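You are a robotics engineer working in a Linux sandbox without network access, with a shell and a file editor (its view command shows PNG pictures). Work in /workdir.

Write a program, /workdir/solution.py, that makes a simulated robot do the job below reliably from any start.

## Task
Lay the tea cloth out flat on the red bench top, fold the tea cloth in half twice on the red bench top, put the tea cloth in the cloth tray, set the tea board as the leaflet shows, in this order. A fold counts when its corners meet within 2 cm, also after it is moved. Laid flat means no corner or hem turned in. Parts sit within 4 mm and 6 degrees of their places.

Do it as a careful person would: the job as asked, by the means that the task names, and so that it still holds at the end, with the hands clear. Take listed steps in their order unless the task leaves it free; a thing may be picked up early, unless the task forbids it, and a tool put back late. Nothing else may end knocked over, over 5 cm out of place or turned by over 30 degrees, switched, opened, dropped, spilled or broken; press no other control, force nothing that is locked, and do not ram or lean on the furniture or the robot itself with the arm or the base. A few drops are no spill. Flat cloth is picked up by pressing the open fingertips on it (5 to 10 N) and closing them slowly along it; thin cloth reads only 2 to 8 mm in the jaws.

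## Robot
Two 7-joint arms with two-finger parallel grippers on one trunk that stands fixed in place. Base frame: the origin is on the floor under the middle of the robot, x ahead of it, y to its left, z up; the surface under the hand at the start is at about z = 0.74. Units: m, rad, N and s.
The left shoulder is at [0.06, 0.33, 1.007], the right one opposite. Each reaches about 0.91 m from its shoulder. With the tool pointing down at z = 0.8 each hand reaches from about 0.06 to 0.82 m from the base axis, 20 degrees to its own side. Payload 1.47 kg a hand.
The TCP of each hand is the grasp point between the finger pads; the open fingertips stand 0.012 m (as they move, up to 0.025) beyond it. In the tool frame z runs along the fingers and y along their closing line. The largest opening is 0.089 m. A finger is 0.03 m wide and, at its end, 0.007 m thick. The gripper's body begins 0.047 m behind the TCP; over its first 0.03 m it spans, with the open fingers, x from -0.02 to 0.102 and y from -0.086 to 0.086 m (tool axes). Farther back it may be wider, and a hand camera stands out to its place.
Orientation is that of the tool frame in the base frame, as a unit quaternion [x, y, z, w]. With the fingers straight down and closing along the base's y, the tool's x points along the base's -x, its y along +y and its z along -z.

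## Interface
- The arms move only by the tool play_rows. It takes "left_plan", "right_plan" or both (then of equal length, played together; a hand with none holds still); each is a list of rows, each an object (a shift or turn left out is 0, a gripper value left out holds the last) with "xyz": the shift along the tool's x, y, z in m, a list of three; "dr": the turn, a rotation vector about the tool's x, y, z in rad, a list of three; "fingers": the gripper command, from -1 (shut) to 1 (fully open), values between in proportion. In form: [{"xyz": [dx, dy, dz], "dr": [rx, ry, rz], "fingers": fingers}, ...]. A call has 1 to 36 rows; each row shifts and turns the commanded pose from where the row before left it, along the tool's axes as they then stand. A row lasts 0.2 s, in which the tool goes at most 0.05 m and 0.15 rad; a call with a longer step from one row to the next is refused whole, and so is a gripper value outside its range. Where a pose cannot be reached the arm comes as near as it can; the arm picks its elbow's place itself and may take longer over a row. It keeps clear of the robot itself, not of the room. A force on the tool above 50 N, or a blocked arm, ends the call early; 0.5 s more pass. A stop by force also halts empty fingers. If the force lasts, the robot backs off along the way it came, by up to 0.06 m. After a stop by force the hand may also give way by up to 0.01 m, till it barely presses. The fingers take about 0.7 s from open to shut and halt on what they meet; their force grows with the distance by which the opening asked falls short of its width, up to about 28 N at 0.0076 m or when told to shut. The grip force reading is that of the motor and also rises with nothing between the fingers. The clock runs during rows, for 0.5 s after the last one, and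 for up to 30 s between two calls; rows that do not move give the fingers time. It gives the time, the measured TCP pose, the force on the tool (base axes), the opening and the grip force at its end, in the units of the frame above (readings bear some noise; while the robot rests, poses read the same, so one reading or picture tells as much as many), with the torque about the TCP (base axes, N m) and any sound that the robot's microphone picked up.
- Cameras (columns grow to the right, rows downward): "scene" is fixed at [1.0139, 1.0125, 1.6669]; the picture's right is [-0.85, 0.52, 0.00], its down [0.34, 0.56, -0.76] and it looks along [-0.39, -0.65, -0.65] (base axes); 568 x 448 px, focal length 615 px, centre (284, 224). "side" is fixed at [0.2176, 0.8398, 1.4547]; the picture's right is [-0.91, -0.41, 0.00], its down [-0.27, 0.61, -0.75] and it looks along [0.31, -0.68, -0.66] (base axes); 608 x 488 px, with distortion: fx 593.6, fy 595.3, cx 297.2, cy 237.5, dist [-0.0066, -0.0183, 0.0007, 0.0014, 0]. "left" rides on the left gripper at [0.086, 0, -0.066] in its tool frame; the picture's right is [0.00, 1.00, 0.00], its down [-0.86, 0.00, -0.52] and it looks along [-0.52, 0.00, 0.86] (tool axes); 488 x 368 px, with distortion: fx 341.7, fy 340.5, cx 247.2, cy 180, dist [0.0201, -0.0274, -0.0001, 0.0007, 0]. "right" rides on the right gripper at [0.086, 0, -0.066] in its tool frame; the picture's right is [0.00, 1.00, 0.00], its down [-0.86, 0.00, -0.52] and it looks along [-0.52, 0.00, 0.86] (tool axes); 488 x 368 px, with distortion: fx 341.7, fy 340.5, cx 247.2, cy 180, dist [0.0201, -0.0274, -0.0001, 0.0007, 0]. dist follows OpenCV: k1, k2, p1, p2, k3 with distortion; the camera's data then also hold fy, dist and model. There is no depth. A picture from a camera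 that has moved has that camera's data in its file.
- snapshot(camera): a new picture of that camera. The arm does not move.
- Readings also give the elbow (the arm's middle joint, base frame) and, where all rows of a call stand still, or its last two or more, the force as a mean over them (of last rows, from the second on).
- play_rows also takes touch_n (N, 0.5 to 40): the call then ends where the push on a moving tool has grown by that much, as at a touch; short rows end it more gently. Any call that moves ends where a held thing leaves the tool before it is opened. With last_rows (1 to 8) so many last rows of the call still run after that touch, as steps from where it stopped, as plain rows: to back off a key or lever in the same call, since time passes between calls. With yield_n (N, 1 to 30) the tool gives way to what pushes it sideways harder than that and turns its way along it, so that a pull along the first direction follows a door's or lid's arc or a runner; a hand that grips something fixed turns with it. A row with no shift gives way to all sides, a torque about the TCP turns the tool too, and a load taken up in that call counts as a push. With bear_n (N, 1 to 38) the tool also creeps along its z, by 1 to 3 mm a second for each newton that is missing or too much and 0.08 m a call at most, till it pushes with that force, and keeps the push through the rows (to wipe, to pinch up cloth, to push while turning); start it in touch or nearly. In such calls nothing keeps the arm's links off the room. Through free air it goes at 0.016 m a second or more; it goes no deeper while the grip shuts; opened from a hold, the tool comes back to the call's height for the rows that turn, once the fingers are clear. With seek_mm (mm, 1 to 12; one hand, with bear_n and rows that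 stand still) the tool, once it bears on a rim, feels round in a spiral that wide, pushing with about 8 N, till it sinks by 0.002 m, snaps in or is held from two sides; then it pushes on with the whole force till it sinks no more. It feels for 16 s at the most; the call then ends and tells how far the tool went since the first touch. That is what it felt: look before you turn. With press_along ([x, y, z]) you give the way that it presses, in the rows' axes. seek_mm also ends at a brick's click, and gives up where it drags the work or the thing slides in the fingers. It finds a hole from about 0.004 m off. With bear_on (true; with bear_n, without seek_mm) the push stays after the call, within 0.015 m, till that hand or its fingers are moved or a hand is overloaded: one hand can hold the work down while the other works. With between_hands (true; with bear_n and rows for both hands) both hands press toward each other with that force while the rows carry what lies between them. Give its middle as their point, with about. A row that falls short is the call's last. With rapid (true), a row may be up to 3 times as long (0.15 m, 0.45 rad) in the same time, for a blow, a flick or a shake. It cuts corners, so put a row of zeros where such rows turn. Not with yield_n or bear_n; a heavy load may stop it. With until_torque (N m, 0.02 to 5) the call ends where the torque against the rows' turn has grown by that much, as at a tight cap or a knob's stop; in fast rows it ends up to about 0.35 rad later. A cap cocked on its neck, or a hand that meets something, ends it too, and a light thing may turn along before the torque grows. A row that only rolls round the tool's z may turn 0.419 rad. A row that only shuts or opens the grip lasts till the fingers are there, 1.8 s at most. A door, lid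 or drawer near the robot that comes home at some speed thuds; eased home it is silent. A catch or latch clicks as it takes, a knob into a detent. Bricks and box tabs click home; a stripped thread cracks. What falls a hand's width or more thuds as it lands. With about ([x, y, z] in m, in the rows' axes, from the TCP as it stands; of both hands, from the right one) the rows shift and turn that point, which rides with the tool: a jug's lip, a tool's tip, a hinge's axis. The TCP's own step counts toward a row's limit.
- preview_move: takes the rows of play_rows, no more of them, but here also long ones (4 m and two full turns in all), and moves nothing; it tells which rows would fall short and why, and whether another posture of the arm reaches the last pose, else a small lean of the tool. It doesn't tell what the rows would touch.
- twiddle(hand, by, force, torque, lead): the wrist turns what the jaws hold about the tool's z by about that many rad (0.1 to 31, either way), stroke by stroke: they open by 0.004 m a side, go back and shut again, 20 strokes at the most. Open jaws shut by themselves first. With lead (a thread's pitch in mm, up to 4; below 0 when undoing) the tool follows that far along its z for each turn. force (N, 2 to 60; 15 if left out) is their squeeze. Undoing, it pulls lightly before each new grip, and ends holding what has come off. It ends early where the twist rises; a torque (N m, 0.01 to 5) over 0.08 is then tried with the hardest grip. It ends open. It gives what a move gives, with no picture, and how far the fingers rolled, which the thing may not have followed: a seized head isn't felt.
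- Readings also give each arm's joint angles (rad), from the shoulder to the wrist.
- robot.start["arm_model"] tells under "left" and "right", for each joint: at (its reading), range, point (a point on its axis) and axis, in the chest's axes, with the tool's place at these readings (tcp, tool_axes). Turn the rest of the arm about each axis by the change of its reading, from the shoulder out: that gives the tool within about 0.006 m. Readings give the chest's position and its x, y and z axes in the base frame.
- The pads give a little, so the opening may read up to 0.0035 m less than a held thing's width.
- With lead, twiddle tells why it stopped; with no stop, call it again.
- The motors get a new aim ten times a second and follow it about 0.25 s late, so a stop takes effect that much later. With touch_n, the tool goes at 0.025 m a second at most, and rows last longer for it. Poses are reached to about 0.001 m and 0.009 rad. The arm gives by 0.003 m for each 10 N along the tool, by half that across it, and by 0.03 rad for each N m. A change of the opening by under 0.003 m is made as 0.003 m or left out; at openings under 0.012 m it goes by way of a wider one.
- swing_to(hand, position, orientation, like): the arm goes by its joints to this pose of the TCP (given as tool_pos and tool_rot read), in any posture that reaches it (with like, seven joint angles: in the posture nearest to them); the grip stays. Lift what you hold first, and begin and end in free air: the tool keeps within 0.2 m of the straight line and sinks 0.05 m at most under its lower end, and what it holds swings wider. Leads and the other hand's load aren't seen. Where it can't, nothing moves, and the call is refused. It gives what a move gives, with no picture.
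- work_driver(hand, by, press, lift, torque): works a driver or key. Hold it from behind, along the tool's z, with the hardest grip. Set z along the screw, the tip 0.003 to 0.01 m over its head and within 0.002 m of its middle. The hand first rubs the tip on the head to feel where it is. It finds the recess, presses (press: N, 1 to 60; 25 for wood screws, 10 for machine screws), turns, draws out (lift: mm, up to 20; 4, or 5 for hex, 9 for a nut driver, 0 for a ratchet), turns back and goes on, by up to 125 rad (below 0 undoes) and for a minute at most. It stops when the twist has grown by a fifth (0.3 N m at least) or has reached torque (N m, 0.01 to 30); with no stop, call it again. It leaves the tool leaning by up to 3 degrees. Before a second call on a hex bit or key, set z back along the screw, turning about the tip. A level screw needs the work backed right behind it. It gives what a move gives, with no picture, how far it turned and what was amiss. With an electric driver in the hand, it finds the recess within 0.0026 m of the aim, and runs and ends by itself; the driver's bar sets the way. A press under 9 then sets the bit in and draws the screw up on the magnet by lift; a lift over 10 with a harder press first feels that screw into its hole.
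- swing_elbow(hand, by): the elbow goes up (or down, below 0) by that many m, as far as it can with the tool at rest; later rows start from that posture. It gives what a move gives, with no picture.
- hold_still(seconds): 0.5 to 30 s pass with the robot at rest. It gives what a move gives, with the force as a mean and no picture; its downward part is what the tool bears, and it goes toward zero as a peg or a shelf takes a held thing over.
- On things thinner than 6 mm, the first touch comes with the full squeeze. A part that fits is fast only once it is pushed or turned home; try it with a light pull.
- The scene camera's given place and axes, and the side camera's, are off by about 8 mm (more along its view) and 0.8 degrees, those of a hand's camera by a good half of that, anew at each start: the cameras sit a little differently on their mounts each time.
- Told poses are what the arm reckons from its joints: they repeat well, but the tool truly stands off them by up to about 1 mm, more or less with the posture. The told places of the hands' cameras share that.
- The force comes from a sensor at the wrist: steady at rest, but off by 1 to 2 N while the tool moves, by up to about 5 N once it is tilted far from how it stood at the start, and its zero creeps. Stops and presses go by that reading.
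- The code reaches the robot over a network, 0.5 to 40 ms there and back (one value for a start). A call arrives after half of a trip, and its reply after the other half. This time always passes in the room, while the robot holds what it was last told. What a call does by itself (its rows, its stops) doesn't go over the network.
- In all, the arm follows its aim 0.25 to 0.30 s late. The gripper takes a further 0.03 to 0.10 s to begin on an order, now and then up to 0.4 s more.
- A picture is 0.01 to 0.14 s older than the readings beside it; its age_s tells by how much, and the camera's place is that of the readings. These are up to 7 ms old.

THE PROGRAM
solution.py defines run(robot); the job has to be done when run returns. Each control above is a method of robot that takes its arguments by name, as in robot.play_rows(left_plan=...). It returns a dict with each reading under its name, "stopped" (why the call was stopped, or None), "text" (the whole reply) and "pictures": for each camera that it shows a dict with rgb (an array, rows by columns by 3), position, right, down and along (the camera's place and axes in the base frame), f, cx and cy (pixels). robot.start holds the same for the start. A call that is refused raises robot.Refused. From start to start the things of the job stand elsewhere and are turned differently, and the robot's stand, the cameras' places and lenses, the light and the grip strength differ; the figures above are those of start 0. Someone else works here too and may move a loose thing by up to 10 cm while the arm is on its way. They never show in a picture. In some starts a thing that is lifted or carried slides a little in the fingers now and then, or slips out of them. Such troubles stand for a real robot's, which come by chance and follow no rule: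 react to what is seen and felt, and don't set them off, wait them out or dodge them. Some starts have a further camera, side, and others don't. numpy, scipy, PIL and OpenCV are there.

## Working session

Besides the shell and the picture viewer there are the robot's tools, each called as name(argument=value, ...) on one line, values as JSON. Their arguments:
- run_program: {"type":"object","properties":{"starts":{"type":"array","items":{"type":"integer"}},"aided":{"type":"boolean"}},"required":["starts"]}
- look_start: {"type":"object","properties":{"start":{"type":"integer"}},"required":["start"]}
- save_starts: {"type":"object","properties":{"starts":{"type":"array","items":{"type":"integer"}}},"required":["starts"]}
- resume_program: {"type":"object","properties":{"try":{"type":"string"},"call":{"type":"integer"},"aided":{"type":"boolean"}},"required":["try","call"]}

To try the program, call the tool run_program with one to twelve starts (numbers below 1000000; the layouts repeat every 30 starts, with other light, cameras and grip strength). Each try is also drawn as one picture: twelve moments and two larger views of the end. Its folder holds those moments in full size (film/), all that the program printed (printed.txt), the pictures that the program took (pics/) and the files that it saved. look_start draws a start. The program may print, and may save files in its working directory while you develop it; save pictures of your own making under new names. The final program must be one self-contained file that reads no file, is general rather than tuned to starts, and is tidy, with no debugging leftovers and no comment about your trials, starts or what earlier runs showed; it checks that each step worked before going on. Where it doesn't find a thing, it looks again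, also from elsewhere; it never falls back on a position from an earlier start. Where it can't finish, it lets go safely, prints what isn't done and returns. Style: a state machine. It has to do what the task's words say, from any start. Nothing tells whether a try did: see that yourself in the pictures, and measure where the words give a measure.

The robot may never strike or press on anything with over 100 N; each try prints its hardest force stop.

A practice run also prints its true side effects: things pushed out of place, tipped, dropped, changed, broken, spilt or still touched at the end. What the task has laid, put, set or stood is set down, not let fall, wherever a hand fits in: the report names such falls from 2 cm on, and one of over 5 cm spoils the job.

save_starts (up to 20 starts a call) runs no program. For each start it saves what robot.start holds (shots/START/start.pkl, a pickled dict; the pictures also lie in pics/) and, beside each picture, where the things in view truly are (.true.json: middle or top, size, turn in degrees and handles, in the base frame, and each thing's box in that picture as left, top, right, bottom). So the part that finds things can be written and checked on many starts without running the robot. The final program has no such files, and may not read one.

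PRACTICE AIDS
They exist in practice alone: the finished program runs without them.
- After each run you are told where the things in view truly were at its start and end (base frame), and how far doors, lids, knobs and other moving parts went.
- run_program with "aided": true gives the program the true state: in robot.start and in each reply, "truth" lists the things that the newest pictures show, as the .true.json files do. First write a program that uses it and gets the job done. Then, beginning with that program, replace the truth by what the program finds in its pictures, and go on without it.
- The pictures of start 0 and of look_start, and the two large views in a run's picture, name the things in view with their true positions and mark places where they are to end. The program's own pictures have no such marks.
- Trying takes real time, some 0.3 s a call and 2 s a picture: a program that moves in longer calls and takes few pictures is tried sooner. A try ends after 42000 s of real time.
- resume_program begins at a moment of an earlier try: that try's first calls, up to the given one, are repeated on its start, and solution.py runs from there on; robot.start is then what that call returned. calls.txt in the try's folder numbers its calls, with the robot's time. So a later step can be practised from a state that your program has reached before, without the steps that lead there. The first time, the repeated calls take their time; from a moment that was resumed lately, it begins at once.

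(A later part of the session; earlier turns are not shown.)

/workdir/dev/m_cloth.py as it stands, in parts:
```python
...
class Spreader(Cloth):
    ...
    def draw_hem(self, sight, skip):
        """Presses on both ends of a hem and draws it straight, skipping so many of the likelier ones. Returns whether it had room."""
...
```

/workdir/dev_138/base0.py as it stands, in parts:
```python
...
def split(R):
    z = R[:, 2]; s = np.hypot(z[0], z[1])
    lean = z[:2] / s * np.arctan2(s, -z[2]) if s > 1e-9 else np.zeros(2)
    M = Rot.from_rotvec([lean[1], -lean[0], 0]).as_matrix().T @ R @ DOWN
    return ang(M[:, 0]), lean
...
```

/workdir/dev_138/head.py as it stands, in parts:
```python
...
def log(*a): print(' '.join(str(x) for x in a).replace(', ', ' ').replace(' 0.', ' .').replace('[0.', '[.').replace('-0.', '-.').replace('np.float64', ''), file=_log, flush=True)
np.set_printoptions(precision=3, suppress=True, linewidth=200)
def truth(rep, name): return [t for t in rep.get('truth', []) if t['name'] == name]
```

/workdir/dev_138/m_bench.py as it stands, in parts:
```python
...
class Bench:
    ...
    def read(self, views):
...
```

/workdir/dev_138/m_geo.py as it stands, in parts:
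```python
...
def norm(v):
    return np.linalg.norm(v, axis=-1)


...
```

run_program(starts=[519,549,579,609,513,514,518,527,530,536,538,539], aided=true)

```text
start 519: the program ran to its end; ended at 1516 s after 663 calls; force stops 0; side effects: none; picture: runs/141_start519/film.png
truly, at the start (base frame, m): tea cloth middle [0.506, -0.036, 0.763], its own corners [[0.491, 0.062, 0.741], [0.457, -0.034, 0.751], [0.448, -0.115, 0.741], [0.588, -0.014, 0.743]], 20% lying open; red bench top top [0.725, 0.03, 0.74], turned -90.0 degrees; tray top [0.672, 0.292, 0.745], turned -91.0 degrees; tea board middle [0.442, 0.287, 0.751], turned -98.0 degrees; brewing pot middle [0.67, -0.285, 0.771], turned -132.0 degrees; leaf caddy middle [0.587, -0.145, 0.772], turned -177.0 degrees; tasting cup middle [0.496, -0.534, 0.759], turned 5.0 degrees; tasting cup middle [0.412, -0.312, 0.759], turned 139.0 degrees; tasting cup middle [0.693, -0.416, 0.759], turned -79.0 degrees; tasting cup middle [0.489, -0.395, 0.759], turned -146.0 degrees; tea strainer middle [0.415, -0.159, 0.762], turned -159.0 degrees; pot lid middle [0.408, 0.048, 0.755], turned 124.0 degrees; cloth tray middle [0.672, 0.292, 0.749], turned -91.0 degrees
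truly, at the end (base frame, m): tea cloth middle [0.598, -0.031, 0.746], its own corners [[0.616, -0.172, 0.742], [0.648, -0.182, 0.741], [0.668, 0.088, 0.751], [0.678, 0.105, 0.741]], 45% lying open; red bench top top [0.725, 0.03, 0.74], turned -90.0 degrees; tray top [0.672, 0.292, 0.745], turned -91.0 degrees; tea board middle [0.442, 0.287, 0.751], turned -98.0 degrees; brewing pot middle [0.645, -0.34, 0.771], turned -126.0 degrees; leaf caddy middle [0.659, 0.499, 0.772], turned -119.0 degrees; tasting cup middle [0.496, -0.534, 0.759], turned 5.0 degrees; tasting cup middle [0.405, -0.422, 0.759], turned 122.0 degrees; tasting cup middle [0.693, -0.416, 0.759], turned -79.0 degrees; tasting cup middle [0.554, -0.41, 0.759], turned -146.0 degrees; tea strainer middle [0.559, 0.499, 0.762], turned -34.0 degrees; pot lid middle [0.461, 0.48, 0.755], turned 163.0 degrees
clear: the grip on the cup is not right
fold: the short side was not taken whole

start 549: the program ran to its end; ended at 877 s after 436 calls; force stops 0; side effects: none; picture: runs/141_start549/film.png
truly, at the start (base frame, m): tea cloth middle [0.506, -0.036, 0.763], its own corners [[0.491, 0.062, 0.741], [0.457, -0.034, 0.751], [0.448, -0.115, 0.741], [0.588, -0.014, 0.743]], 20% lying open; red bench top top [0.725, 0.03, 0.74], turned -90.0 degrees; tray top [0.672, 0.292, 0.745], turned -91.0 degrees; tea board middle [0.442, 0.287, 0.751], turned -98.0 degrees; brewing pot middle [0.67, -0.285, 0.771], turned -132.0 degrees; leaf caddy middle [0.587, -0.145, 0.772], turned -177.0 degrees; tasting cup middle [0.496, -0.534, 0.759], turned 5.0 degrees; tasting cup middle [0.412, -0.312, 0.759], turned 139.0 degrees; tasting cup middle [0.693, -0.416, 0.759], turned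 -79.0 degrees; tasting cup middle [0.489, -0.395, 0.759], turned -146.0 degrees; tea strainer middle [0.415, -0.159, 0.762], turned -159.0 degrees; pot lid middle [0.408, 0.048, 0.755], turned 124.0 degrees; cloth tray middle [0.672, 0.292, 0.749], turned -91.0 degrees
truly, at the end (base frame, m): tea cloth middle [0.671, 0.299, 0.75], its own corners [[0.59, 0.241, 0.748], [0.59, 0.242, 0.749], [0.593, 0.236, 0.75], [0.593, 0.242, 0.746]], 26% lying open; red bench top top [0.725, 0.03, 0.74], turned -90.0 degrees; tray top [0.673, 0.306, 0.745], turned -91.0 degrees; tea board middle [0.442, 0.287, 0.751], turned -98.0 degrees; brewing pot middle [0.643, -0.339, 0.771], turned -137.0 degrees; leaf caddy middle [0.68, 0.499, 0.772], turned -120.0 degrees; tasting cup middle [0.496, -0.534, 0.759], turned 5.0 degrees; tasting cup middle [0.382, -0.42, 0.759], turned 121.0 degrees; tasting cup middle [0.693, -0.416, 0.759], turned -79.0 degrees; tasting cup middle [0.482, -0.421, 0.759], turned -149.0 degrees; tea strainer middle [0.5, 0.48, 0.762], turned -40.0 degrees; pot lid middle [0.401, 0.5, 0.755], turned 178.0 degrees

start 579: the program ran to its end; ended at 1504 s after 709 calls; force stops 0; side effects: none; picture: runs/141_start579/film.png
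truly, at the start (base frame, m): tea cloth middle [0.506, -0.036, 0.763], its own corners [[0.491, 0.062, 0.741], [0.457, -0.034, 0.751], [0.448, -0.115, 0.741], [0.588, -0.014, 0.743]], 20% lying open; red bench top top [0.725, 0.03, 0.74], turned -90.0 degrees; tray top [0.672, 0.292, 0.745], turned -91.0 degrees; tea board middle [0.442, 0.287, 0.751], turned -98.0 degrees; brewing pot middle [0.67, -0.285, 0.771], turned -132.0 degrees; leaf caddy middle [0.587, -0.145, 0.772], turned -177.0 degrees; tasting cup middle [0.496, -0.534, 0.759], turned 5.0 degrees; tasting cup middle [0.412, -0.312, 0.759], turned 139.0 degrees; tasting cup middle [0.693, -0.416, 0.759], turned -79.0 degrees; tasting cup middle [0.489, -0.395, 0.759], turned -146.0 degrees; tea strainer middle [0.415, -0.159, 0.762], turned -159.0 degrees; pot lid middle [0.408, 0.048, 0.755], turned 124.0 degrees; cloth tray middle [0.672, 0.292, 0.749], turned -91.0 degrees
truly, at the end (base frame, m): tea cloth middle [0.534, 0.052, 0.75], its own corners [[0.44, 0.065, 0.744], [0.472, 0.026, 0.741], [0.455, 0.102, 0.741], [0.449, 0.071, 0.742]], 26% lying open; red bench top top [0.725, 0.03, 0.74], turned -90.0 degrees; tray top [0.673, 0.3, 0.745], turned -91.0 degrees; tea board middle [0.442, 0.287, 0.751], turned -98.0 degrees; brewing pot middle [0.624, -0.34, 0.771], turned -137.0 degrees; leaf caddy middle [0.679, 0.501, 0.772], turned -120.0 degrees; tasting cup middle [0.496, -0.534, 0.759], turned 5.0 degrees; tasting cup middle [0.381, -0.42, 0.759], turned 121.0 degrees; tasting cup middle [0.693, -0.416, 0.759], turned -79.0 degrees; tasting cup middle [0.483, -0.421, 0.759], turned -154.0 degrees; tea strainer middle [0.381, 0.501, 0.762], turned -53.0 degrees; pot lid middle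 [0.482, 0.482, 0.755], turned 171.0 degrees

start 609: the program ran to its end; ended at 770 s after 390 calls; force stops 0; side effects: none; picture: runs/141_start609/film.png
truly, at the start (base frame, m): tea cloth middle [0.506, -0.036, 0.763], its own corners [[0.491, 0.062, 0.741], [0.457, -0.034, 0.751], [0.448, -0.115, 0.741], [0.588, -0.014, 0.743]], 20% lying open; red bench top top [0.725, 0.03, 0.74], turned -90.0 degrees; tray top [0.672, 0.292, 0.745], turned -91.0 degrees; tea board middle [0.442, 0.287, 0.751], turned -98.0 degrees; brewing pot middle [0.67, -0.285, 0.771], turned -132.0 degrees; leaf caddy middle [0.587, -0.145, 0.772], turned -177.0 degrees; tasting cup middle [0.496, -0.534, 0.759], turned 5.0 degrees; tasting cup middle [0.412, -0.312, 0.759], turned 139.0 degrees; tasting cup middle [0.693, -0.416, 0.759], turned -79.0 degrees; tasting cup middle [0.489, -0.395, 0.759], turned -146.0 degrees; tea strainer middle [0.415, -0.159, 0.762], turned -159.0 degrees; pot lid middle [0.408, 0.048, 0.755], turned 124.0 degrees; cloth tray middle [0.672, 0.292, 0.749], turned -91.0 degrees
truly, at the end (base frame, m): tea cloth middle [0.674, 0.29, 0.749], its own corners [[0.592, 0.23, 0.748], [0.597, 0.231, 0.75], [0.6, 0.229, 0.752], [0.597, 0.232, 0.746]], 26% lying open; red bench top top [0.725, 0.03, 0.74], turned -90.0 degrees; tray top [0.673, 0.299, 0.745], turned -91.0 degrees; tea board middle [0.442, 0.287, 0.751], turned -98.0 degrees; brewing pot middle [0.638, -0.34, 0.771], turned -149.0 degrees; leaf caddy middle [0.679, 0.5, 0.772], turned -119.0 degrees; tasting cup middle [0.496, -0.534, 0.759], turned 5.0 degrees; tasting cup middle [0.379, -0.42, 0.759], turned 122.0 degrees; tasting cup middle [0.693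, -0.416, 0.759], turned -79.0 degrees; tasting cup middle [0.479, -0.42, 0.759], turned -151.0 degrees; tea strainer middle [0.481, 0.48, 0.762], turned -39.0 degrees; pot lid middle [0.38, 0.5, 0.755], turned 179.0 degrees

start 513: the program ran to its end; ended at 1519 s after 668 calls; force stops 0; side effects: none; picture: runs/141_start513/film.png
truly, at the start (base frame, m): tea cloth middle [0.581, 0.277, 0.766], its own corners [[0.568, 0.375, 0.744], [0.535, 0.293, 0.751], [0.517, 0.187, 0.741], [0.652, 0.271, 0.741]], 21% lying open; red bench top top [0.675, 0.28, 0.74], turned -90.0 degrees; tray top [0.723, 0.614, 0.745], turned -78.0 degrees; tea board middle [0.407, 0.604, 0.751], turned -90.0 degrees; brewing pot middle [0.487, 0.114, 0.771], turned -87.0 degrees; leaf caddy middle [0.696, -0.099, 0.772], turned -10.0 degrees; tasting cup middle [0.35, -0.161, 0.759], turned -19.0 degrees; tasting cup middle [0.388, -0.045, 0.759], turned 15.0 degrees; tasting cup middle [0.557, -0.007, 0.759], turned 154.0 degrees; tasting cup middle [0.513, -0.114, 0.759], turned -148.0 degrees; tea strainer middle [0.603, -0.194, 0.762], turned 83.0 degrees; pot lid middle [0.392, 0.145, 0.755], turned -109.0 degrees; cloth tray middle [0.723, 0.614, 0.749], turned -78.0 degrees; leaflet middle [0.752, 0.214, 0.873], turned -91.0 degrees
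truly, at the end (base frame, m): tea cloth middle [0.492, -0.15, 0.744], its own corners [[0.654, -0.266, 0.741], [0.617, 0.0, 0.741], [0.327, -0.031, 0.741], [0.39, -0.24, 0.741]], 87% lying open; red bench top top [0.675, 0.28, 0.74], turned -90.0 degrees; tray top [0.723, 0.614, 0.745], turned -78.0 degrees; tea board middle [0.407, 0.604, 0.751], turned -90.0 degrees; brewing pot middle [0.341, 0.14, 0.771], turned -94.0 degrees; leaf caddy middle [0.721, -0.119, 0.772], turned -13.0 degrees; tasting cup middle [0.54, 0.78, 0.759], turned 82.0 degrees; tasting cup middle [0.34, 0.4, 0.759], turned 79.0 degrees; tasting cup middle [0.379, 0.321, 0.759], turned -174.0 degrees; tasting cup middle [0.721, -0.321, 0.759], turned -175.0 degrees; tea strainer middle [0.722, -0.219, 0.762], turned 79.0 degrees; pot lid middle [0.361, 0.22, 0.755], turned -104.0 degrees
clear: the grip on the lid is not right
lay_anew: the pinch holds no cloth

start 514: the program ran to its end; ended at 720 s after 364 calls; force stops 0; side effects: none; picture: runs/141_start514/film.png
truly, at the start (base frame, m): tea cloth middle [0.512, -0.081, 0.756], its own corners [[0.51, 0.021, 0.741], [0.454, -0.047, 0.744], [0.437, -0.14, 0.741], [0.605, -0.126, 0.741]], 27% lying open; red bench top top [0.625, -0.07, 0.74], turned -90.0 degrees; tray top [0.699, 0.259, 0.745], turned -92.0 degrees; tea board middle [0.334, 0.207, 0.751], turned 79.0 degrees; brewing pot middle [0.441, -0.252, 0.771], turned -2.0 degrees; leaf caddy middle [0.265, -0.307, 0.772], turned -83.0 degrees; tasting cup middle [0.608, -0.369, 0.759], turned 133.0 degrees; tasting cup middle [0.276, -0.528, 0.759], turned 102.0 degrees; tasting cup middle [0.648, -0.234, 0.759], turned 61.0 degrees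; tasting cup middle [0.465, -0.417, 0.759], turned -126.0 degrees; tea strainer middle [0.348, -0.268, 0.762], turned -31.0 degrees; pot lid middle [0.578, -0.532, 0.755], turned 126.0 degrees
truly, at the end (base frame, m): tea cloth middle [0.698, 0.265, 0.75], its own corners [[0.625, 0.198, 0.748], [0.619, 0.204, 0.749], [0.624, 0.202, 0.751], [0.627, 0.198, 0.746]], 26% lying open; red bench top top [0.625, -0.07, 0.74], turned -90.0 degrees; tray top [0.7, 0.27, 0.745], turned -92.0 degrees; tea board middle [0.334, 0.207, 0.751], turned 79.0 degrees; brewing pot middle [0.48, 0.38, 0.771], turned 61.0 degrees; leaf caddy middle [0.5, 0.28, 0.772], turned -18.0 degrees; tasting cup middle [0.615, -0.418, 0.759], turned 132.0 degrees; tasting cup middle [0.276, -0.528, 0.759], turned 102.0 degrees; tasting cup middle [0.476, 0.155, 0.759], turned 100.0 degrees; tasting cup middle [0.475, -0.497, 0.759], turned -131.0 degrees; tea strainer middle [0.376, -0.497, 0.762], turned -71.0 degrees; pot lid middle [0.578, -0.532, 0.755], turned 126.0 degrees

start 518: the program ran to its end; ended at 724 s after 383 calls; force stops 0; side effects: none; picture: runs/141_start518/film.png
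truly, at the start (base frame, m): tea cloth middle [0.501, 0.036, 0.759], its own corners [[0.471, 0.122, 0.746], [0.45, 0.027, 0.741], [0.454, -0.044, 0.741], [0.579, 0.053, 0.741]], 21% lying open; red bench top top [0.625, 0.03, 0.74], turned -90.0 degrees; tray top [0.669, 0.295, 0.745], turned -107.0 degrees; tea board middle [0.349, 0.399, 0.751], turned -97.0 degrees; brewing pot middle [0.374, -0.094, 0.771], turned 120.0 degrees; leaf caddy middle [0.332, -0.394, 0.772], turned 180.0 degrees; tasting cup middle [0.463, -0.182, 0.759], turned -103.0 degrees; tasting cup middle [0.66, -0.232, 0.759], turned 76.0 degrees; tasting cup middle [0.59, -0.337, 0.759], turned 146.0 degrees; tasting cup middle [0.279, -0.298, 0.759], turned 82.0 degrees; tea strainer middle [0.574, -0.449, 0.762], turned 20.0 degrees; pot lid middle [0.448, -0.303, 0.755], turned -93.0 degrees; cloth tray middle [0.669, 0.295, 0.749], turned -107.0 degrees; leaflet middle [0.841, -0.09, 0.873], turned -84.0 degrees
truly, at the end (base frame, m): tea cloth middle [0.667, 0.295, 0.749], its own corners [[0.579, 0.247, 0.748], [0.581, 0.248, 0.749], [0.584, 0.243, 0.751], [0.583, 0.248, 0.746]], 26% lying open; red bench top top [0.625, 0.03, 0.74], turned -90.0 degrees; tray top [0.672, 0.303, 0.745], turned -107.0 degrees; tea board middle [0.349, 0.399, 0.751], turned -97.0 degrees; brewing pot middle [0.497, 0.459, 0.771], turned -170.0 degrees; leaf caddy middle [0.332, -0.394, 0.772], turned 180.0 degrees; tasting cup middle [0.477, 0.36, 0.759], turned -42.0 degrees; tasting cup middle [0.674, -0.379, 0.759], turned 50.0 degrees; tasting cup middle [0.59, -0.337, 0.759], turned 146.0 degrees; tasting cup middle [0.279, -0.298, 0.759], turned 82.0 degrees; tea strainer middle [0.574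, -0.449, 0.762], turned 20.0 degrees; pot lid middle [0.495, -0.379, 0.755], turned -102.0 degrees
clear: the grip on the lid is not right

start 527: the program ran to its end; ended at 912 s after 448 calls; force stops 0; side effects: none; picture: runs/141_start527/film.png
truly, at the start (base frame, m): tea cloth middle [0.639, -0.038, 0.757], its own corners [[0.628, 0.06, 0.744], [0.582, -0.018, 0.741], [0.562, -0.111, 0.741], [0.726, -0.059, 0.742]], 25% lying open; red bench top top [0.725, 0.03, 0.74], turned -90.0 degrees; tray top [0.741, 0.363, 0.745], turned -68.0 degrees; tea board middle [0.452, 0.388, 0.751], turned -84.0 degrees; brewing pot middle [0.426, -0.268, 0.771], turned -46.0 degrees; leaf caddy middle [0.632, -0.284, 0.772], turned -25.0 degrees; tasting cup middle [0.408, 0.042, 0.759], turned -174.0 degrees; tasting cup middle [0.751, -0.375, 0.759], turned 174.0 degrees; tasting cup middle [0.415, -0.125, 0.759], turned 65.0 degrees; tasting cup middle [0.552, -0.166, 0.759], turned 52.0 degrees; tea strainer middle [0.56, -0.495, 0.762], turned -150.0 degrees; pot lid middle [0.383, -0.402, 0.755], turned -79.0 degrees
truly, at the end (base frame, m): tea cloth middle [0.742, 0.371, 0.75], its own corners [[0.649, 0.4, 0.749], [0.652, 0.392, 0.752], [0.642, 0.391, 0.746], [0.645, 0.391, 0.748]], 26% lying open; red bench top top [0.725, 0.03, 0.74], turned -90.0 degrees; tray top [0.741, 0.363, 0.745], turned -68.0 degrees; tea board middle [0.452, 0.388, 0.751], turned -84.0 degrees; brewing pot middle [0.48, -0.38, 0.771], turned -62.0 degrees; leaf caddy middle [0.632, -0.284, 0.772], turned -25.0 degrees; tasting cup middle [0.4, 0.58, 0.759], turned -99.0 degrees; tasting cup middle [0.751, -0.375, 0.759], turned 174.0 degrees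; tasting cup middle [0.581, 0.521, 0.759], turned 133.0 degrees; tasting cup middle [0.579, -0.362, 0.759], turned 20.0 degrees; tea strainer middle [0.56, -0.495, 0.762], turned -150.0 degrees; pot lid middle [0.383, -0.402, 0.755], turned -79.0 degrees

start 530: the program ran to its end; ended at 816 s after 439 calls; force stops 0; side effects: none; picture: runs/141_start530/film.png
truly, at the start (base frame, m): tea cloth middle [0.641, 0.176, 0.757], its own corners [[0.642, 0.268, 0.746], [0.588, 0.207, 0.741], [0.57, 0.106, 0.741], [0.739, 0.162, 0.766]], 24% lying open; red bench top top [0.725, 0.23, 0.74], turned -90.0 degrees; tray top [0.697, 0.589, 0.745], turned -70.0 degrees; tea board middle [0.444, 0.588, 0.751], turned -83.0 degrees; brewing pot middle [0.42, 0.313, 0.771], turned 59.0 degrees; leaf caddy middle [0.471, 0.052, 0.772], turned -155.0 degrees; tasting cup middle [0.694, -0.193, 0.759], turned -142.0 degrees; tasting cup middle [0.533, -0.132, 0.759], turned 151.0 degrees; tasting cup middle [0.658, -0.095, 0.759], turned -123.0 degrees; tasting cup middle [0.407, -0.154, 0.759], turned 165.0 degrees; tea strainer middle [0.537, -0.232, 0.762], turned -131.0 degrees; pot lid middle [0.444, -0.252, 0.755], turned 149.0 degrees; cloth tray middle [0.697, 0.589, 0.749], turned -70.0 degrees
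truly, at the end (base frame, m): tea cloth middle [0.697, 0.589, 0.75], its own corners [[0.603, 0.619, 0.748], [0.603, 0.619, 0.75], [0.601, 0.616, 0.751], [0.605, 0.617, 0.746]], 26% lying open; red bench top top [0.725, 0.23, 0.74], turned -90.0 degrees; tray top [0.697, 0.589, 0.745], turned -70.0 degrees; tea board middle [0.444, 0.588, 0.751], turned -83.0 degrees; brewing pot middle [0.38, 0.3, 0.771], turned 70.0 degrees; leaf caddy middle [0.56, 0.759, 0.772], turned -80.0 degrees; tasting cup middle [0.7, -0.26, 0.759], turned -146.0 degrees; tasting cup middle [0.4, 0.38, 0.759], turned -127.0 degrees; tasting cup middle [0.66, -0.34, 0.759], turned -144.0 degrees; tasting cup middle [0.54, -0.359, 0.759], turned 135.0 degrees; tea strainer middle [0.6, -0.26, 0.762], turned -135.0 degrees; pot lid middle [0.439, -0.359, 0.755], turned 133.0 degrees; cloth tray middle [0.697, 0.589, 0.749], turned -70.0 degrees
clear: the grip on the pot is not right

start 536: the program ran to its end; ended at 907 s after 452 calls; force stops 0; side effects: none; picture: runs/141_start536/film.png
truly, at the start (base frame, m): tea cloth middle [0.506, 0.021, 0.76], its own corners [[0.474, 0.107, 0.746], [0.467, 0.01, 0.741], [0.492, -0.084, 0.741], [0.573, 0.053, 0.741]], 19% lying open; red bench top top [0.675, -0.02, 0.74], turned -90.0 degrees; tray top [0.704, 0.314, 0.745], turned -92.0 degrees; tea board middle [0.396, 0.25, 0.751], turned -81.0 degrees; brewing pot middle [0.436, -0.248, 0.771], turned 36.0 degrees; leaf caddy middle [0.429, -0.158, 0.772], turned 171.0 degrees; tasting cup middle [0.565, -0.183, 0.759], turned 76.0 degrees; tasting cup middle [0.345, -0.409, 0.759], turned 12.0 degrees; tasting cup middle [0.568, -0.253, 0.759], turned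 91.0 degrees; tasting cup middle [0.327, -0.133, 0.759], turned 22.0 degrees; tea strainer middle [0.648, -0.229, 0.762], turned 40.0 degrees; pot lid middle [0.525, -0.391, 0.755], turned -57.0 degrees; cloth tray middle [0.704, 0.314, 0.749], turned -92.0 degrees
truly, at the end (base frame, m): tea cloth middle [0.704, 0.313, 0.75], its own corners [[0.634, 0.243, 0.748], [0.63, 0.247, 0.749], [0.638, 0.242, 0.752], [0.635, 0.245, 0.746]], 27% lying open; red bench top top [0.675, -0.02, 0.74], turned -90.0 degrees; tray top [0.704, 0.322, 0.745], turned -91.0 degrees; tea board middle [0.396, 0.25, 0.751], turned -81.0 degrees; brewing pot middle [0.499, 0.44, 0.771], turned 108.0 degrees; leaf caddy middle [0.417, 0.499, 0.772], turned -115.0 degrees; tasting cup middle [0.618, -0.479, 0.759], turned 46.0 degrees; tasting cup middle [0.338, -0.459, 0.759], turned 4.0 degrees; tasting cup middle [0.519, -0.459, 0.759], turned 20.0 degrees; tasting cup middle [0.339, 0.439, 0.759], turned 103.0 degrees; tea strainer middle [0.679, -0.379, 0.762], turned 2.0 degrees; pot lid middle [0.579, -0.379, 0.755], turned -56.0 degrees

start 538: the program ran to its end; ended at 764 s after 396 calls; force stops 0; side effects: none; picture: runs/141_start538/film.png
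truly, at the start (base frame, m): tea cloth middle [0.562, 0.1, 0.757], its own corners [[0.577, 0.195, 0.743], [0.512, 0.129, 0.741], [0.49, 0.04, 0.741], [0.669, 0.096, 0.741]], 25% lying open; red bench top top [0.675, 0.08, 0.74], turned -90.0 degrees; tray top [0.703, 0.423, 0.745], turned -68.0 degrees; tea board middle [0.369, 0.37, 0.751], turned -89.0 degrees; brewing pot middle [0.55, -0.251, 0.771], turned 57.0 degrees; leaf caddy middle [0.358, 0.108, 0.772], turned 148.0 degrees; tasting cup middle [0.349, -0.052, 0.759], turned 163.0 degrees; tasting cup middle [0.37, -0.362, 0.759], turned 101.0 degrees; tasting cup middle [0.463, -0.113, 0.759], turned -127.0 degrees; tasting cup middle [0.65, -0.141, 0.759], turned -133.0 degrees; tea strainer middle [0.453, -0.296, 0.762], turned -172.0 degrees; pot lid middle [0.394, -0.203, 0.755], turned -98.0 degrees
truly, at the end (base frame, m): tea cloth middle [0.693, 0.424, 0.75], its own corners [[0.604, 0.467, 0.748], [0.605, 0.467, 0.749], [0.603, 0.463, 0.751], [0.606, 0.466, 0.746]], 26% lying open; red bench top top [0.675, 0.08, 0.74], turned -90.0 degrees; tray top [0.703, 0.423, 0.745], turned -68.0 degrees; tea board middle [0.369, 0.37, 0.751], turned -89.0 degrees; brewing pot middle [0.588, -0.255, 0.771], turned 8.0 degrees; leaf caddy middle [0.36, 0.58, 0.772], turned -136.0 degrees; tasting cup middle [0.56, 0.6, 0.759], turned -115.0 degrees; tasting cup middle [0.37, -0.362, 0.759], turned 101.0 degrees; tasting cup middle [0.479, 0.56, 0.759], turned -50.0 degrees; tasting cup middle [0.681, -0.32, 0.759], turned -162.0 degrees; tea strainer middle [0.461, -0.381, 0.762], turned 176.0 degrees; pot lid middle [0.561, -0.38, 0.755], turned -125.0 degrees

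start 539: the program ran to its end; ended at 762 s after 400 calls; force stops 0; side effects: none; picture: runs/141_start539/film.png
truly, at the start (base frame, m): tea cloth middle [0.496, -0.135, 0.758], its own corners [[0.48, -0.046, 0.75], [0.439, -0.127, 0.745], [0.437, -0.219, 0.741], [0.611, -0.11, 0.741]], 25% lying open; red bench top top [0.675, -0.12, 0.74], turned -90.0 degrees; tray top [0.731, 0.177, 0.745], turned -99.0 degrees; tea board middle [0.399, 0.239, 0.751], turned -94.0 degrees; brewing pot middle [0.512, -0.354, 0.771], turned 55.0 degrees; leaf caddy middle [0.389, -0.379, 0.772], turned -7.0 degrees; tasting cup middle [0.332, 0.011, 0.759], turned 18.0 degrees; tasting cup middle [0.351, -0.623, 0.759], turned 91.0 degrees; tasting cup middle [0.369, -0.228, 0.759], turned 51.0 degrees; tasting cup middle [0.382, -0.469, 0.759], turned 95.0 degrees; tea strainer middle [0.65, -0.438, 0.762], turned 83.0 degrees; pot lid middle [0.503, -0.507, 0.755], turned -164.0 degrees
truly, at the end (base frame, m): tea cloth middle [0.731, 0.192, 0.749], its own corners [[0.643, 0.143, 0.747], [0.645, 0.144, 0.749], [0.646, 0.143, 0.751], [0.649, 0.142, 0.746]], 26% lying open; red bench top top [0.675, -0.12, 0.74], turned -90.0 degrees; tray top [0.734, 0.193, 0.745], turned -99.0 degrees; tea board middle [0.399, 0.239, 0.751], turned -94.0 degrees; brewing pot middle [0.6, -0.521, 0.771], turned 50.0 degrees; leaf caddy middle [0.441, -0.58, 0.772], turned -32.0 degrees; tasting cup middle [0.52, 0.159, 0.759], turned 47.0 degrees; tasting cup middle [0.351, -0.623, 0.759], turned 91.0 degrees; tasting cup middle [0.539, 0.259, 0.759], turned 103.0 degrees; tasting cup middle [0.381, -0.501, 0.759], turned 104.0 degrees; tea strainer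 middle [0.65, -0.438, 0.762], turned 83.0 degrees; pot lid middle [0.503, -0.507, 0.755], turned -164.0 degrees
clear: the grip on the cup is not right
```

```bash
cd /workdir; cat dev/sq.sh; dev/sq.sh 141; for s in 519 549 579 609; do echo == $s; grep -h "   tow \|notch\|max2d\|TROUBLE" runs/141_start$s/log.txt | grep -v "^raised\|^in \|^shut\|^flat" | cut -c1-130; done
```

```text
#!/bin/bash
bash /workdir/dev/seq.sh $1 | sed 's/\[o\([0-9]*\) 0\?\([.0-9]*\)\]/\1:\2/g; s/ b b.*/ b../; s/ *\[.*far [.0-9]* / /'
513 wall 2882  c !(grip on the) survey ccccccccc 1:.21 sl 2:.25 D 3:.37 A !(pinchholds no) 4:.37 D 5:.36 A 6:.68 A 7:.81 S 8:.91 S 9:.86 E 10:.93 S 11:.96 S 12:.92 E 13:.85 S 14:.94 E 15:.91 S 16:.98 E 17:.95 S 18:.97 E 19:.95 S 20:.98 A 21:.95 S 22:.9 E
514 wall 1852  ccccccc 1:.27 sl 2:.29 D 3:.43 A 4:.91 S 5:.97 S 6:1.0 fold@263 <13> <13> stow@326 <13> judge_tray <10> survey
518 wall 1866  cc !(grip on the) survey cccc 1:.21 sl 2:.24 D 3:.36 A 4:.89 S 5:.94 S 6:1.0 fold@283 <8> <8> stow@345 <8> judge_tray <6> survey
519 wall 3448  c !(grip on the) survey cccccc 1:.2 sl 2:.22 D 3:.33 sl 4:.34 D 5:.37 D 6:.38 D 7:.41 A 8:.78 A 9:.93 S 10:.95 S 11:1.0 fold@373 !(short side was) 19:.27 D 20:.33 D 21:.34 D 22:.34 D 23:.33 sl 24:.36 UP 25:.31 D 26:.33 sl 27:.33 D 28:.33 D 29:.32 sl 30:.32 UP 31:.31 D 32:.35 D 33:.32 sl 34:.34 D
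527 wall 2301  ccccc 1:.25 sl 2:.26 D 3:.32 D 4:.38 A 5:.86 S 6:.93 S 7:.9 S 8:.95 E 9:.96 E 10:.96 S 11:1.0 fold@335 <7> <7> stow@410 <7> judge_tray <11> survey
530 wall 1989  c !(grip on the) survey ccccccccc 1:.24 sl 2:.32 D 3:.45 A 4:.9 S 5:.99 S 6:.99 fold@337 <4> <4> stow@400 <4> judge_tray <4> survey
536 wall 2148  ccccccccc 1:.19 sl 2:.24 D 3:.24 D 4:.35 D 5:.34 A 6:.8 S 7:.95 S 8:.97 S 9:1.0 fold@348 <12> <12> stow@412 <12> judge_tray <9> survey
538 wall 1943  cccccccc 1:.25 sl 2:.28 D 3:.34 D 4:.42 A 5:.88 S 6:.98 S 7:.99 fold@296 <4> <4> stow@358 <4> judge_tray <4> survey
539 wall 1899  ccccc !(grip on the) survey cc 1:.25 sl 2:.27 D 3:.37 A 4:.86 S 5:.92 S 6:1.0 fold@298 <6> <5> stow@360 <5> judge_tray <6> survey
549 wall 2172  ccccccc 1:.2 sl 2:.22 D 3:.31 D 4:.34 sl 5:.35 D 6:.35 A 7:.86 S 8:.92 S 9:.98 S 10:.99 fold@332 <7> <7> stow@396 <7> judge_tray <7> survey
579 wall 3440  ccccccc 1:.2 sl 2:.21 D 3:.24 D 4:.31 sl 5:.34 D 6:.44 A 7:.76 A 8:.76 E 9:.74 t 10:.83 S 11:.82 E 12:.85 S 13:.84 E 14:.8 S 15:.9 S 16:.89 S 17:.92 E 18:.96 S 19:.93 S 20:1.0 fold@532 <7> <6> stow@596 <6> judge_tray <7> <7> survey c judge_tray <7> <7> UP
609 wall 1981  ccccccc 1:.2 sl 2:.22 D 3:.28 sl 4:.32 D 5:.38 A 6:.87 S 7:.91 S 8:.98 fold@287 <6> <7> stow@350 <7> judge_tray <8> survey
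== 519
TROUBLE the grip on the cup is not right [.42  .579 1.081] [ .484 -.395  .832] call 69
TROUBLE the short side was not taken whole [ .449 -.103  .828] [ .427 -.239  .775] call 417
== 549
held max2d 18 max3d 53 [[-1 8 7] [1 -5 42] [-4 -10 51] [3 6 1]] top .792
      max2d 7 max3d 8 [[0 1 3] [2 2 4] [-4 -1 5] [3 -1 1]] top .76
      max2d 7 max3d 8 [[0 1 3] [2 1 4] [-4 -1 5] [3 -1 1]] top .76
notch .006
      max2d 7 max3d 8 [[0 1 3] [2 1 4] [-4 -1 5] [3 -1 1]] top .76
   tow  0 yaw .00 h .014 max 8 [[-115 79 3] [-113 79 4] [-119 76 5] [-112 77 1]] .0077
   tow  5 yaw .27 h .020 max 7 [[-118 76 3] [-116 75 4] [-122 73 5] [-115 73 1]] .0077
   tow 10 yaw .52 h .019 max 7 [[-118 75 3] [-116 75 4] [-122 73 5] [-116 73 1]] .007
   tow 15 yaw .71 h .054 max 9 [[-98 75 3] [-95 75 4] [-103 72 5] [-95 72 1]] .0067
   tow 20 yaw .87 h .059 max 9 [[-108 65 6] [-107 65 8] [-112 62 6] [-103 64 3]] .0067
   tow 25 yaw 1.00 h .059 max 10 [[-93 78 8] [-91 78 9] [-100 77 10] [-90 75 6]] .0067
   tow 30 yaw 1.14 h .045 max 9 [[-106 74 8] [-105 74 9] [-112 71 10] [-104 72 6]] .0064
   tow 35 yaw 1.43 h .016 max 8 [[-119 75 8] [-117 75 9] [-124 72 10] [-116 72 6]] .0064
      max2d 7 max3d 7 [[-1 1 8] [-1 2 9] [2 -4 10] [2 2 6]] top .763
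notch .013
== 579
held max2d 23 max3d 57 [[0 -11 54] [-2 10 1] [0 12 2] [2 -10 50]] top .794
      max2d 7 max3d 10 [[-3 -2 11] [0 -2 1] [1 0 2] [2 3 9]] top .758
      max2d 6 max3d 10 [[-3 -2 11] [-1 -2 1] [1 0 2] [1 3 8]] top .758
notch .012
      max2d 6 max3d 10 [[-3 -2 11] [-1 -2 1] [1 0 2] [1 3 8]] top .758
   tow  0 yaw -.03 h .013 max 10 [[-118 69 11] [-116 70 1] [-114 72 2] [-114 75 9]] .007
   tow  5 yaw .26 h .020 max 10 [[-117 70 11] [-115 71 1] [-114 74 2] [-113 76 9]] .0067
   tow 10 yaw .51 h .020 max 10 [[-115 73 11] [-114 73 1] [-112 76 2] [-112 78 9]] .0067
   tow 15 yaw .72 h .053 max 10 [[-96 71 11] [-94 72 1] [-93 73 2] [-93 76 9]] .0064
   tow 20 yaw .87 h .060 max 13 [[-107 56 12] [-101 60 1] [-101 61 2] [-105 62 11]] .0064
   tow 25 yaw 1.02 h .059 max 12 [[-91 71 18] [-90 72 6] [-89 75 7] [-89 77 14]] .0064
   tow 30 yaw 1.16 h .045 max 10 [[-108 66 16] [-105 67 6] [-104 70 7] [-104 72 14]] .0064
   tow 35 yaw 1.43 h .016 max 10 [[-119 68 16] [-118 70 6] [-117 72 7] [-117 74 14]] .0061
      max2d 7 max3d 11 [[3 -2 16] [1 -1 6] [-2 1 7] [-3 1 14]] top .766
notch .012
      max2d 7 max3d 11 [[3 -2 16] [1 -1 6] [-2 1 7] [-3 1 14]] top .766
notch .011
      max2d 7 max3d 11 [[3 -2 16] [1 -1 6] [-2 1 7] [-3 1 14]] top .766
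notch .012
      max2d 7 max3d 11 [[3 -2 16] [1 -1 6] [-2 1 7] [-3 1 14]] top .766
notch .012
== 609
held max2d 21 max3d 49 [[-5 11 5] [2 -9 45] [2 -8 48] [2 7 1]] top .796
      max2d 6 max3d 7 [[-3 4 3] [1 -1 5] [-2 -2 6] [2 0 1]] top .758
      max2d 7 max3d 8 [[-3 4 3] [2 -1 5] [-3 -3 5] [4 0 1]] top .759
notch .006
      max2d 7 max3d 8 [[-3 4 3] [2 -1 5] [-3 -3 5] [4 0 1]] top .759
   tow  0 yaw .00 h .013 max 8 [[-115 79 3] [-112 74 5] [-115 72 6] [-110 75 1]] .0076
   tow  5 yaw .29 h .019 max 8 [[-116 78 3] [-112 72 5] [-115 70 6] [-111 74 1]] .0072
   tow 10 yaw .50 h .020 max 8 [[-116 78 3] [-112 72 5] [-115 70 6] [-111 74 1]] .0072
   tow 15 yaw .65 h .041 max 7 [[-103 77 3] [-101 73 5] [-103 71 6] [-99 74 1]] .0068
   tow 20 yaw .78 h .059 max 11 [[-101 68 4] [-97 63 5] [-101 60 8] [-95 65 1]] .0068
   tow 25 yaw .90 h .061 max 8 [[-114 62 21] [-111 57 22] [-114 54 22] [-108 58 18]] .0064
   tow 30 yaw 1.07 h .049 max 10 [[-100 76 8] [-98 70 10] [-102 67 11] [-97 70 6]] .0064
   tow 35 yaw 1.44 h .016 max 9 [[-118 75 8] [-115 69 10] [-118 67 12] [-114 70 6]] .006
      max2d 8 max3d 9 [[-5 -1 8] [0 1 10] [3 -2 12] [0 2 6]] top .762
notch .004
```

```bash
cd /workdir; grep -h "drawn\|pulled" runs/141_*/log.txt | grep -c stopped; grep -h "drawn\|pulled" runs/141_*/log.txt | wc -l; for s in runs/141_*; do echo $s; grep -h -B3 "drawn.*stopped\|pulled.*stopped" $s/log.txt | grep "pressed\|drawn\|pulled\|pairs" | cut -c1-150; done | head -70; grep -B22 -A3 "short side" runs/141_start519/log.txt | cut -c1-170; grep -A3 "> judge_tray" runs/141_start579/log.txt | cut -c1-170
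```

```text
14
148
runs/141_start513
runs/141_start514
   pulled .007 | l [ .363 -.016  .741] w0.0 | r [ .602 -.269  .742] w0.0 
   pulled .018 | l [ .608 -.03   .742] w0.0 | r [ .359 -.261  .742] w0.0 stopped in row 5 (ri
runs/141_start518
runs/141_start519
pairs 0 [['2/21' '3/56'] ['0/22' '2/56'] ['0/22' '3/58'] ['3/20' '0/28']]
   pressed | l [ .55  -.099  .748] w0.0136 | r [ .451 -.129  .747] w0.0136 stopped in row 11 (r
   drawn | l [ .551 -.101  .746] w0.0136 | r [ .453 -.182  .74 ] w0.0144 stopped in row 7 (ri
pairs 0 [['0/120' '3/69'] ['1/69' '2/6'] ['0/120' '0/49'] ['0/120' '1/50']]
   pressed | l [.441 .085 .748] w0.0136 | r [ .405 -.011  .749] w0.014 stopped in row 11 (r
   drawn | l [.43  .055 .746] w0.0136 | r [ .401 -.083  .745] w0.0144 stopped in row 8 (ri
pairs 0 [['0/11' '0/75'] ['2/94' '3/26'] ['0/109' '3/97'] ['2/94' '0/75']]
   pressed | l [ .504 -.056  .748] w0.0136 | r [ .443 -.061  .75 ] w0.014 stopped in row 11 (r
   drawn | l [ .514 -.054  .748] w0.0136 | r [ .46  -.065  .75 ] w0.014 stopped in row 4 (le
pairs 2 [['1/61' '3/82'] ['3/15' '0/104'] ['1/61' '3/50'] ['1/61' '0/76']]
   pressed | l [ .605 -.149  .749] w0.0132 | r [ .576 -.187  .749] w0.0136 stopped in row 11 (r
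   drawn | l [ .597 -.144  .749] w0.0132 | r [ .568 -.193  .748] w0.0136 stopped in row 4 (ri
pairs 1 [['3/11' '1/95'] ['0/87' '3/51'] ['3/11' '0/43'] ['0/25' '0/110']]
   pressed | l [ .445 -.049  .751] w0.0144 | r [ .488 -.072  .75 ] w0.014 stopped in row 11 (r
   drawn | l [ .422 -.03   .745] w0.0148 | r [ .471 -.077  .748] w0.014 stopped in row 7 (le
pairs 2 [['3/11' '1/95'] ['3/11' '1/77'] ['3/11' '0/41'] ['0/25' '0/108']]
   pressed | l [ .466 -.002  .747] w0.0136 | r [ .504 -.106  .748] w0.014 stopped in row 11 (r
   drawn | l [ .468 -.031  .746] w0.0136 | r [ .497 -.163  .745] w0.014 stopped in row 7 (ri
pairs 0 [['3/101' '3/42'] ['0/16' '2/22'] ['3/101' '0/86']]
   pressed | l [.511 .069 .749] w0.0136 | r [.556 .08  .751] w0.014 stopped in row 11 (r
   drawn | l [.472 .065 .741] w0.0144 | r [.55  .035 .747] w0.014 stopped in row 8 (le
runs/141_start527
pairs 0 [['2/19' '3/31'] ['0/37' '2/29'] ['3/15' '3/69'] ['2/19' '0/36']]
   pressed | l [.574 .046 .748] w0.0137 | r [.466 .02  .748] w0.0141 stopped in row 12 (r
   drawn | l [.568 .018 .746] w0.0137 | r [ .463 -.074  .744] w0.0111 stopped in row 10 (r
pairs 0 [['2/20' '3/30'] ['0/36' '3/48'] ['3/14' '3/77'] ['0/19' '3/48']]
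   pressed | l [.563 .017 .746] w0.0137 | r [ .463 -.065  .747] w0.0137 stopped in row 12 (r
   drawn | l [ .558 -.016  .743] w0.0141 | r [ .515 -.204  .744] w0.0141 stopped in row 16 (r
runs/141_start530
runs/141_start536
pairs 0 [['2/19' '3/53'] ['2/19' '0/38'] ['0/38' '2/24'] ['0/21' '3/92']]
   pressed | l [ .528 -.005  .748] w0.014 | r [ .476 -.086  .748] w0.0135 stopped in row 11 (r
   drawn | l [ .526 -.028  .747] w0.014 | r [ .476 -.138  .745] w0.014 stopped in row 7 (ri
runs/141_start538
pairs 0 [['2/22' '3/50'] ['0/31' '2/35'] ['3/18' '3/98'] ['0/19' '1/51']]
   pressed | l [.54  .045 .747] w0.0144 | r [.416 .032 .748] w0.014 stopped in row 11 (r
   drawn | l [.53  .02  .747] w0.0144 | r [ .417 -.056  .743] w0.0148 stopped in row 9 (ri
runs/141_start539
runs/141_start549
pairs 0 [['2/21' '3/88'] ['2/60' '3/47'] ['2/60' '1/40'] ['0/21' '1/48']]
   pressed | l [ .531 -.023  .75 ] w0.0134 | r [ .483 -.036  .75 ] w0.0144 stopped in row 11 (r
   drawn | l [ .534 -.038  .748] w0.0134 | r [ .466 -.096  .741] w0.0141 stopped in row 8 (ri
runs/141_start579
pairs 0 [['2/20' '3/84'] ['2/58' '1/40'] ['2/58' '3/42'] ['2/20' '3/42']]
   pressed | l [ .532 -.016  .751] w0.0131 | r [ .485 -.04   .748] w0.0144 stopped in row 11 (r
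   drawn | l [ .533 -.029  .751] w0.0131 | r [ .489 -.056  .748] w0.0144 stopped in row 4 (ri
runs/141_start609
hems [((1.9) 1.6 -1) ((0.5) 3.1 -1) ((1.3) -1.6 -1) ((2.0) -.0 1)]
> smooth call 348 t 726.0 wall 1476
   pulled .007 | l [.687 .06  .742] w0.0 | r [ .429 -.178  .742] w0.0 
   pulled .023 | l [.44  .063 .742] w0.0 | r [ .679 -.185  .742] w0.0 
> judge call 368 t 777.5 wall 1568
  o11 sides [293 294 294 294] area 1.001 cuts [2 3 3 5] dent 2 true (1.0 array([293 294 294 295]) array([415 417]))
straighten left [-.857 -.145  .225] [.418 .58  1.079]
> fold call 373 t 788.4 wall 1578
   held | l [.569 .07  .745] w0.0024 | r [ .565 -.2    .746] w0.0024 
  o12 sides [146 299 147 293] area .503 cuts [5 4 7 2] dent 12 true (0.51 array([296   5 294   4]) array([296 294]))
loose [[ .349 -.206]
 [ .349  .092]] off [[-1.77  -3.125]
 [-1.793 -.085]]
   ridge | l [ .459 -.12   .764] w0.0024 
raised max2d 295 max3d 295 [[11 -148 3] [12 -146 1] [-12 146 1] [-11 146 5]] top .843
in max2d 295 max3d 295 [[11 -148 3] [12 -146 1] [-12 146 1] [-11 146 5]] top .843
   side | r [ .426 -.166  .764] w0.0092 
shut max2d 295 max3d 295 [[13 -148 5] [14 -146 1] [-15 146 1] [-13 146 6]] top .843
raised max2d 296 max3d 296 [[13 -148 4] [14 -146 1] [-15 147 1] [-13 146 6]] top .843
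in max2d 296 max3d 296 [[13 -148 4] [15 -146 1] [-15 147 1] [-13 146 6]] top .843
   side | r [ .426 -.157  .765] w0.008 
shut max2d 295 max3d 295 [[14 -147 5] [15 -146 1] [-15 147 1] [-13 146 6]] top .843
TROUBLE the short side was not taken whole [ .449 -.103  .828] [ .427 -.239  .775] call 417
straighten left [ .45  -.246 -.93 ] [.42 .58 1.08]
> judge call 426 t 887.8 wall 2159
  o19 sides [184 110 232 141] area .281 cuts [21 11 15 19] dent 20 true (0.27 array([124   9 112  10]) array([118 118]))
> judge_tray call 628 t 1375.8 wall 3092
  o30 sides [146 156 145 136] area .247 cuts [ 4  3 -1  2] dent 2 true (0.25 array([ 7 10  4  7]) array([11  9]))
      max2d 7 max3d 11 [[3 -2 16] [1 -1 6] [-2 1 7] [-3 1 14]] top .766
notch .012
--
> judge_tray call 678 t 1438.3 wall 3151
  o32 sides [146 156 145 136] area .247 cuts [ 4  3 -1  3] dent 2 true (0.25 array([ 7 10  4  7]) array([11  9]))
      max2d 7 max3d 11 [[3 -2 16] [1 -1 6] [-2 1 7] [-3 1 14]] top .766
notch .012
```

```bash
cd /workdir; cat > dev/draws.py <<'E'
import sys,glob,re,numpy as np
for p in sys.argv[1:]:
  out=[]
  for d in sorted(glob.glob('/workdir/runs/%s_*'%p)):
    s=open(d+'/log.txt').read(); row=[]
    for m in re.finditer(r'area (\S+) .*\n(?:[^>].*\n)*> draw_hem.*\n(?:[^>].*\n)*?\s+pressed \| l \[(.*?)\].*?r \[(.*?)\].*\n\s+drawn \| l \[(.*?)\].*?r \[(.*?)\] \S+ (.*)\n(?:.*\n)*?.*area (\S+) .*\n(?:[^>].*\n)*> (\w+)',s):
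        v=[np.array(m.group(k).split(),float) for k in (2,3,4,5)]
        row.append('%d>%d%s:%s'%(1000*np.linalg.norm(v[0]-v[1]),1000*np.linalg.norm(v[2]-v[3]),'!' if m.group(6) else '',m.group(8)[0].upper().replace('L','A')))
    print(d[-12:].replace('_start','.'),*row)
E
python3 dev/draws.py 131 132 133 136 141
```

```text
131.348 93>201:A
131.365 137>199:A 134>162:S
131.374 75>203:A
131.378 97>204:A
131.384 105>202:A
131.390 134>200:A
131.393 118>205:D
131.397 83>197:A 191>210:A 111>185:S 152>207:S 236>235:D 53>163!:D 114>206:D 117>209:D
131.398 117>206:A
131.399 107>208:A 213>212:D
131.400 126>202:A
131.401 125>206:S 174>204:S 200>209:A
132.402 162>208:A
132.403 135>207:A
132.404 70>193:DTraceback (most recent call last):
  File "/workdir/dev/draws.py", line 7, in <module>
    v=[np.array(m.group(k).split(),float) for k in (2,3,4,5)]
       ~~~~~~~~^^^^^^^^^^^^^^^^^^^^^^^^^^
ValueError: could not convert string to float: '-.'
```

```bash
cd /workdir; sed -i 's/np.array(m.group(k).split(),float)/np.array([x+"0" for x in m.group(k).split()],float)/' dev/draws.py; python3 dev/draws.py 132 133 136 141 | tr '\n' '|'
```

```text
132.402 162>208:A|132.403 135>207:A|132.404 70>193:D|132.405 127>206:A 205>210:S 98>155!:D 190>209:D 183>209:D 212>211:S 211>210:D 207>212:S 76>171:D 190>210:D|132.406 167>208:A|132.407 105>201:A|132.408 95>200:A|132.409 156>205:A|132.410 144>202:A|132.411 169>208:A|132.412 150>204:D|132.413 121>205:A|133.414 118>202:A|133.415 121>204:A 121>207:A|133.416 88>204:A|133.417 138>207:A|133.418|133.419 141>206:A|133.420 128>203:A|133.422 82>199:A|133.424|133.426 134>204:A|133.435 127>205:A|133.439 85>202:S 76>199:D 162>200:D 44>204:D 198>210:D|136.440 149>205:A|136.441 166>208:A|136.442 101>198:A|136.443 117>204:A|136.444 108>185:A 123>206:A|136.445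 122>207:A|136.446 91>203:S 197>208:A|136.447 130>207:A|136.448 127>206:A|136.452 83>196:A|136.456 130>198:A|136.469 128>208:A|141.513 77>197:A 149>197:A|141.514|141.518 109>204:A|141.519 108>206:S 103>127!:D 122>203:A 102>141!:D 66>204:D 175>205:S 48>67!:D 197>208:D|141.527 111>139!:D|141.530 153>207:A|141.536 96>120!:D 187>208:A|141.538 124>136!:D|141.539 127>208:A|141.549 49>89!:D 177>208:A|141.579 52>51!:D 127>206:A|141.609 131>207:S 112>205:A|
```

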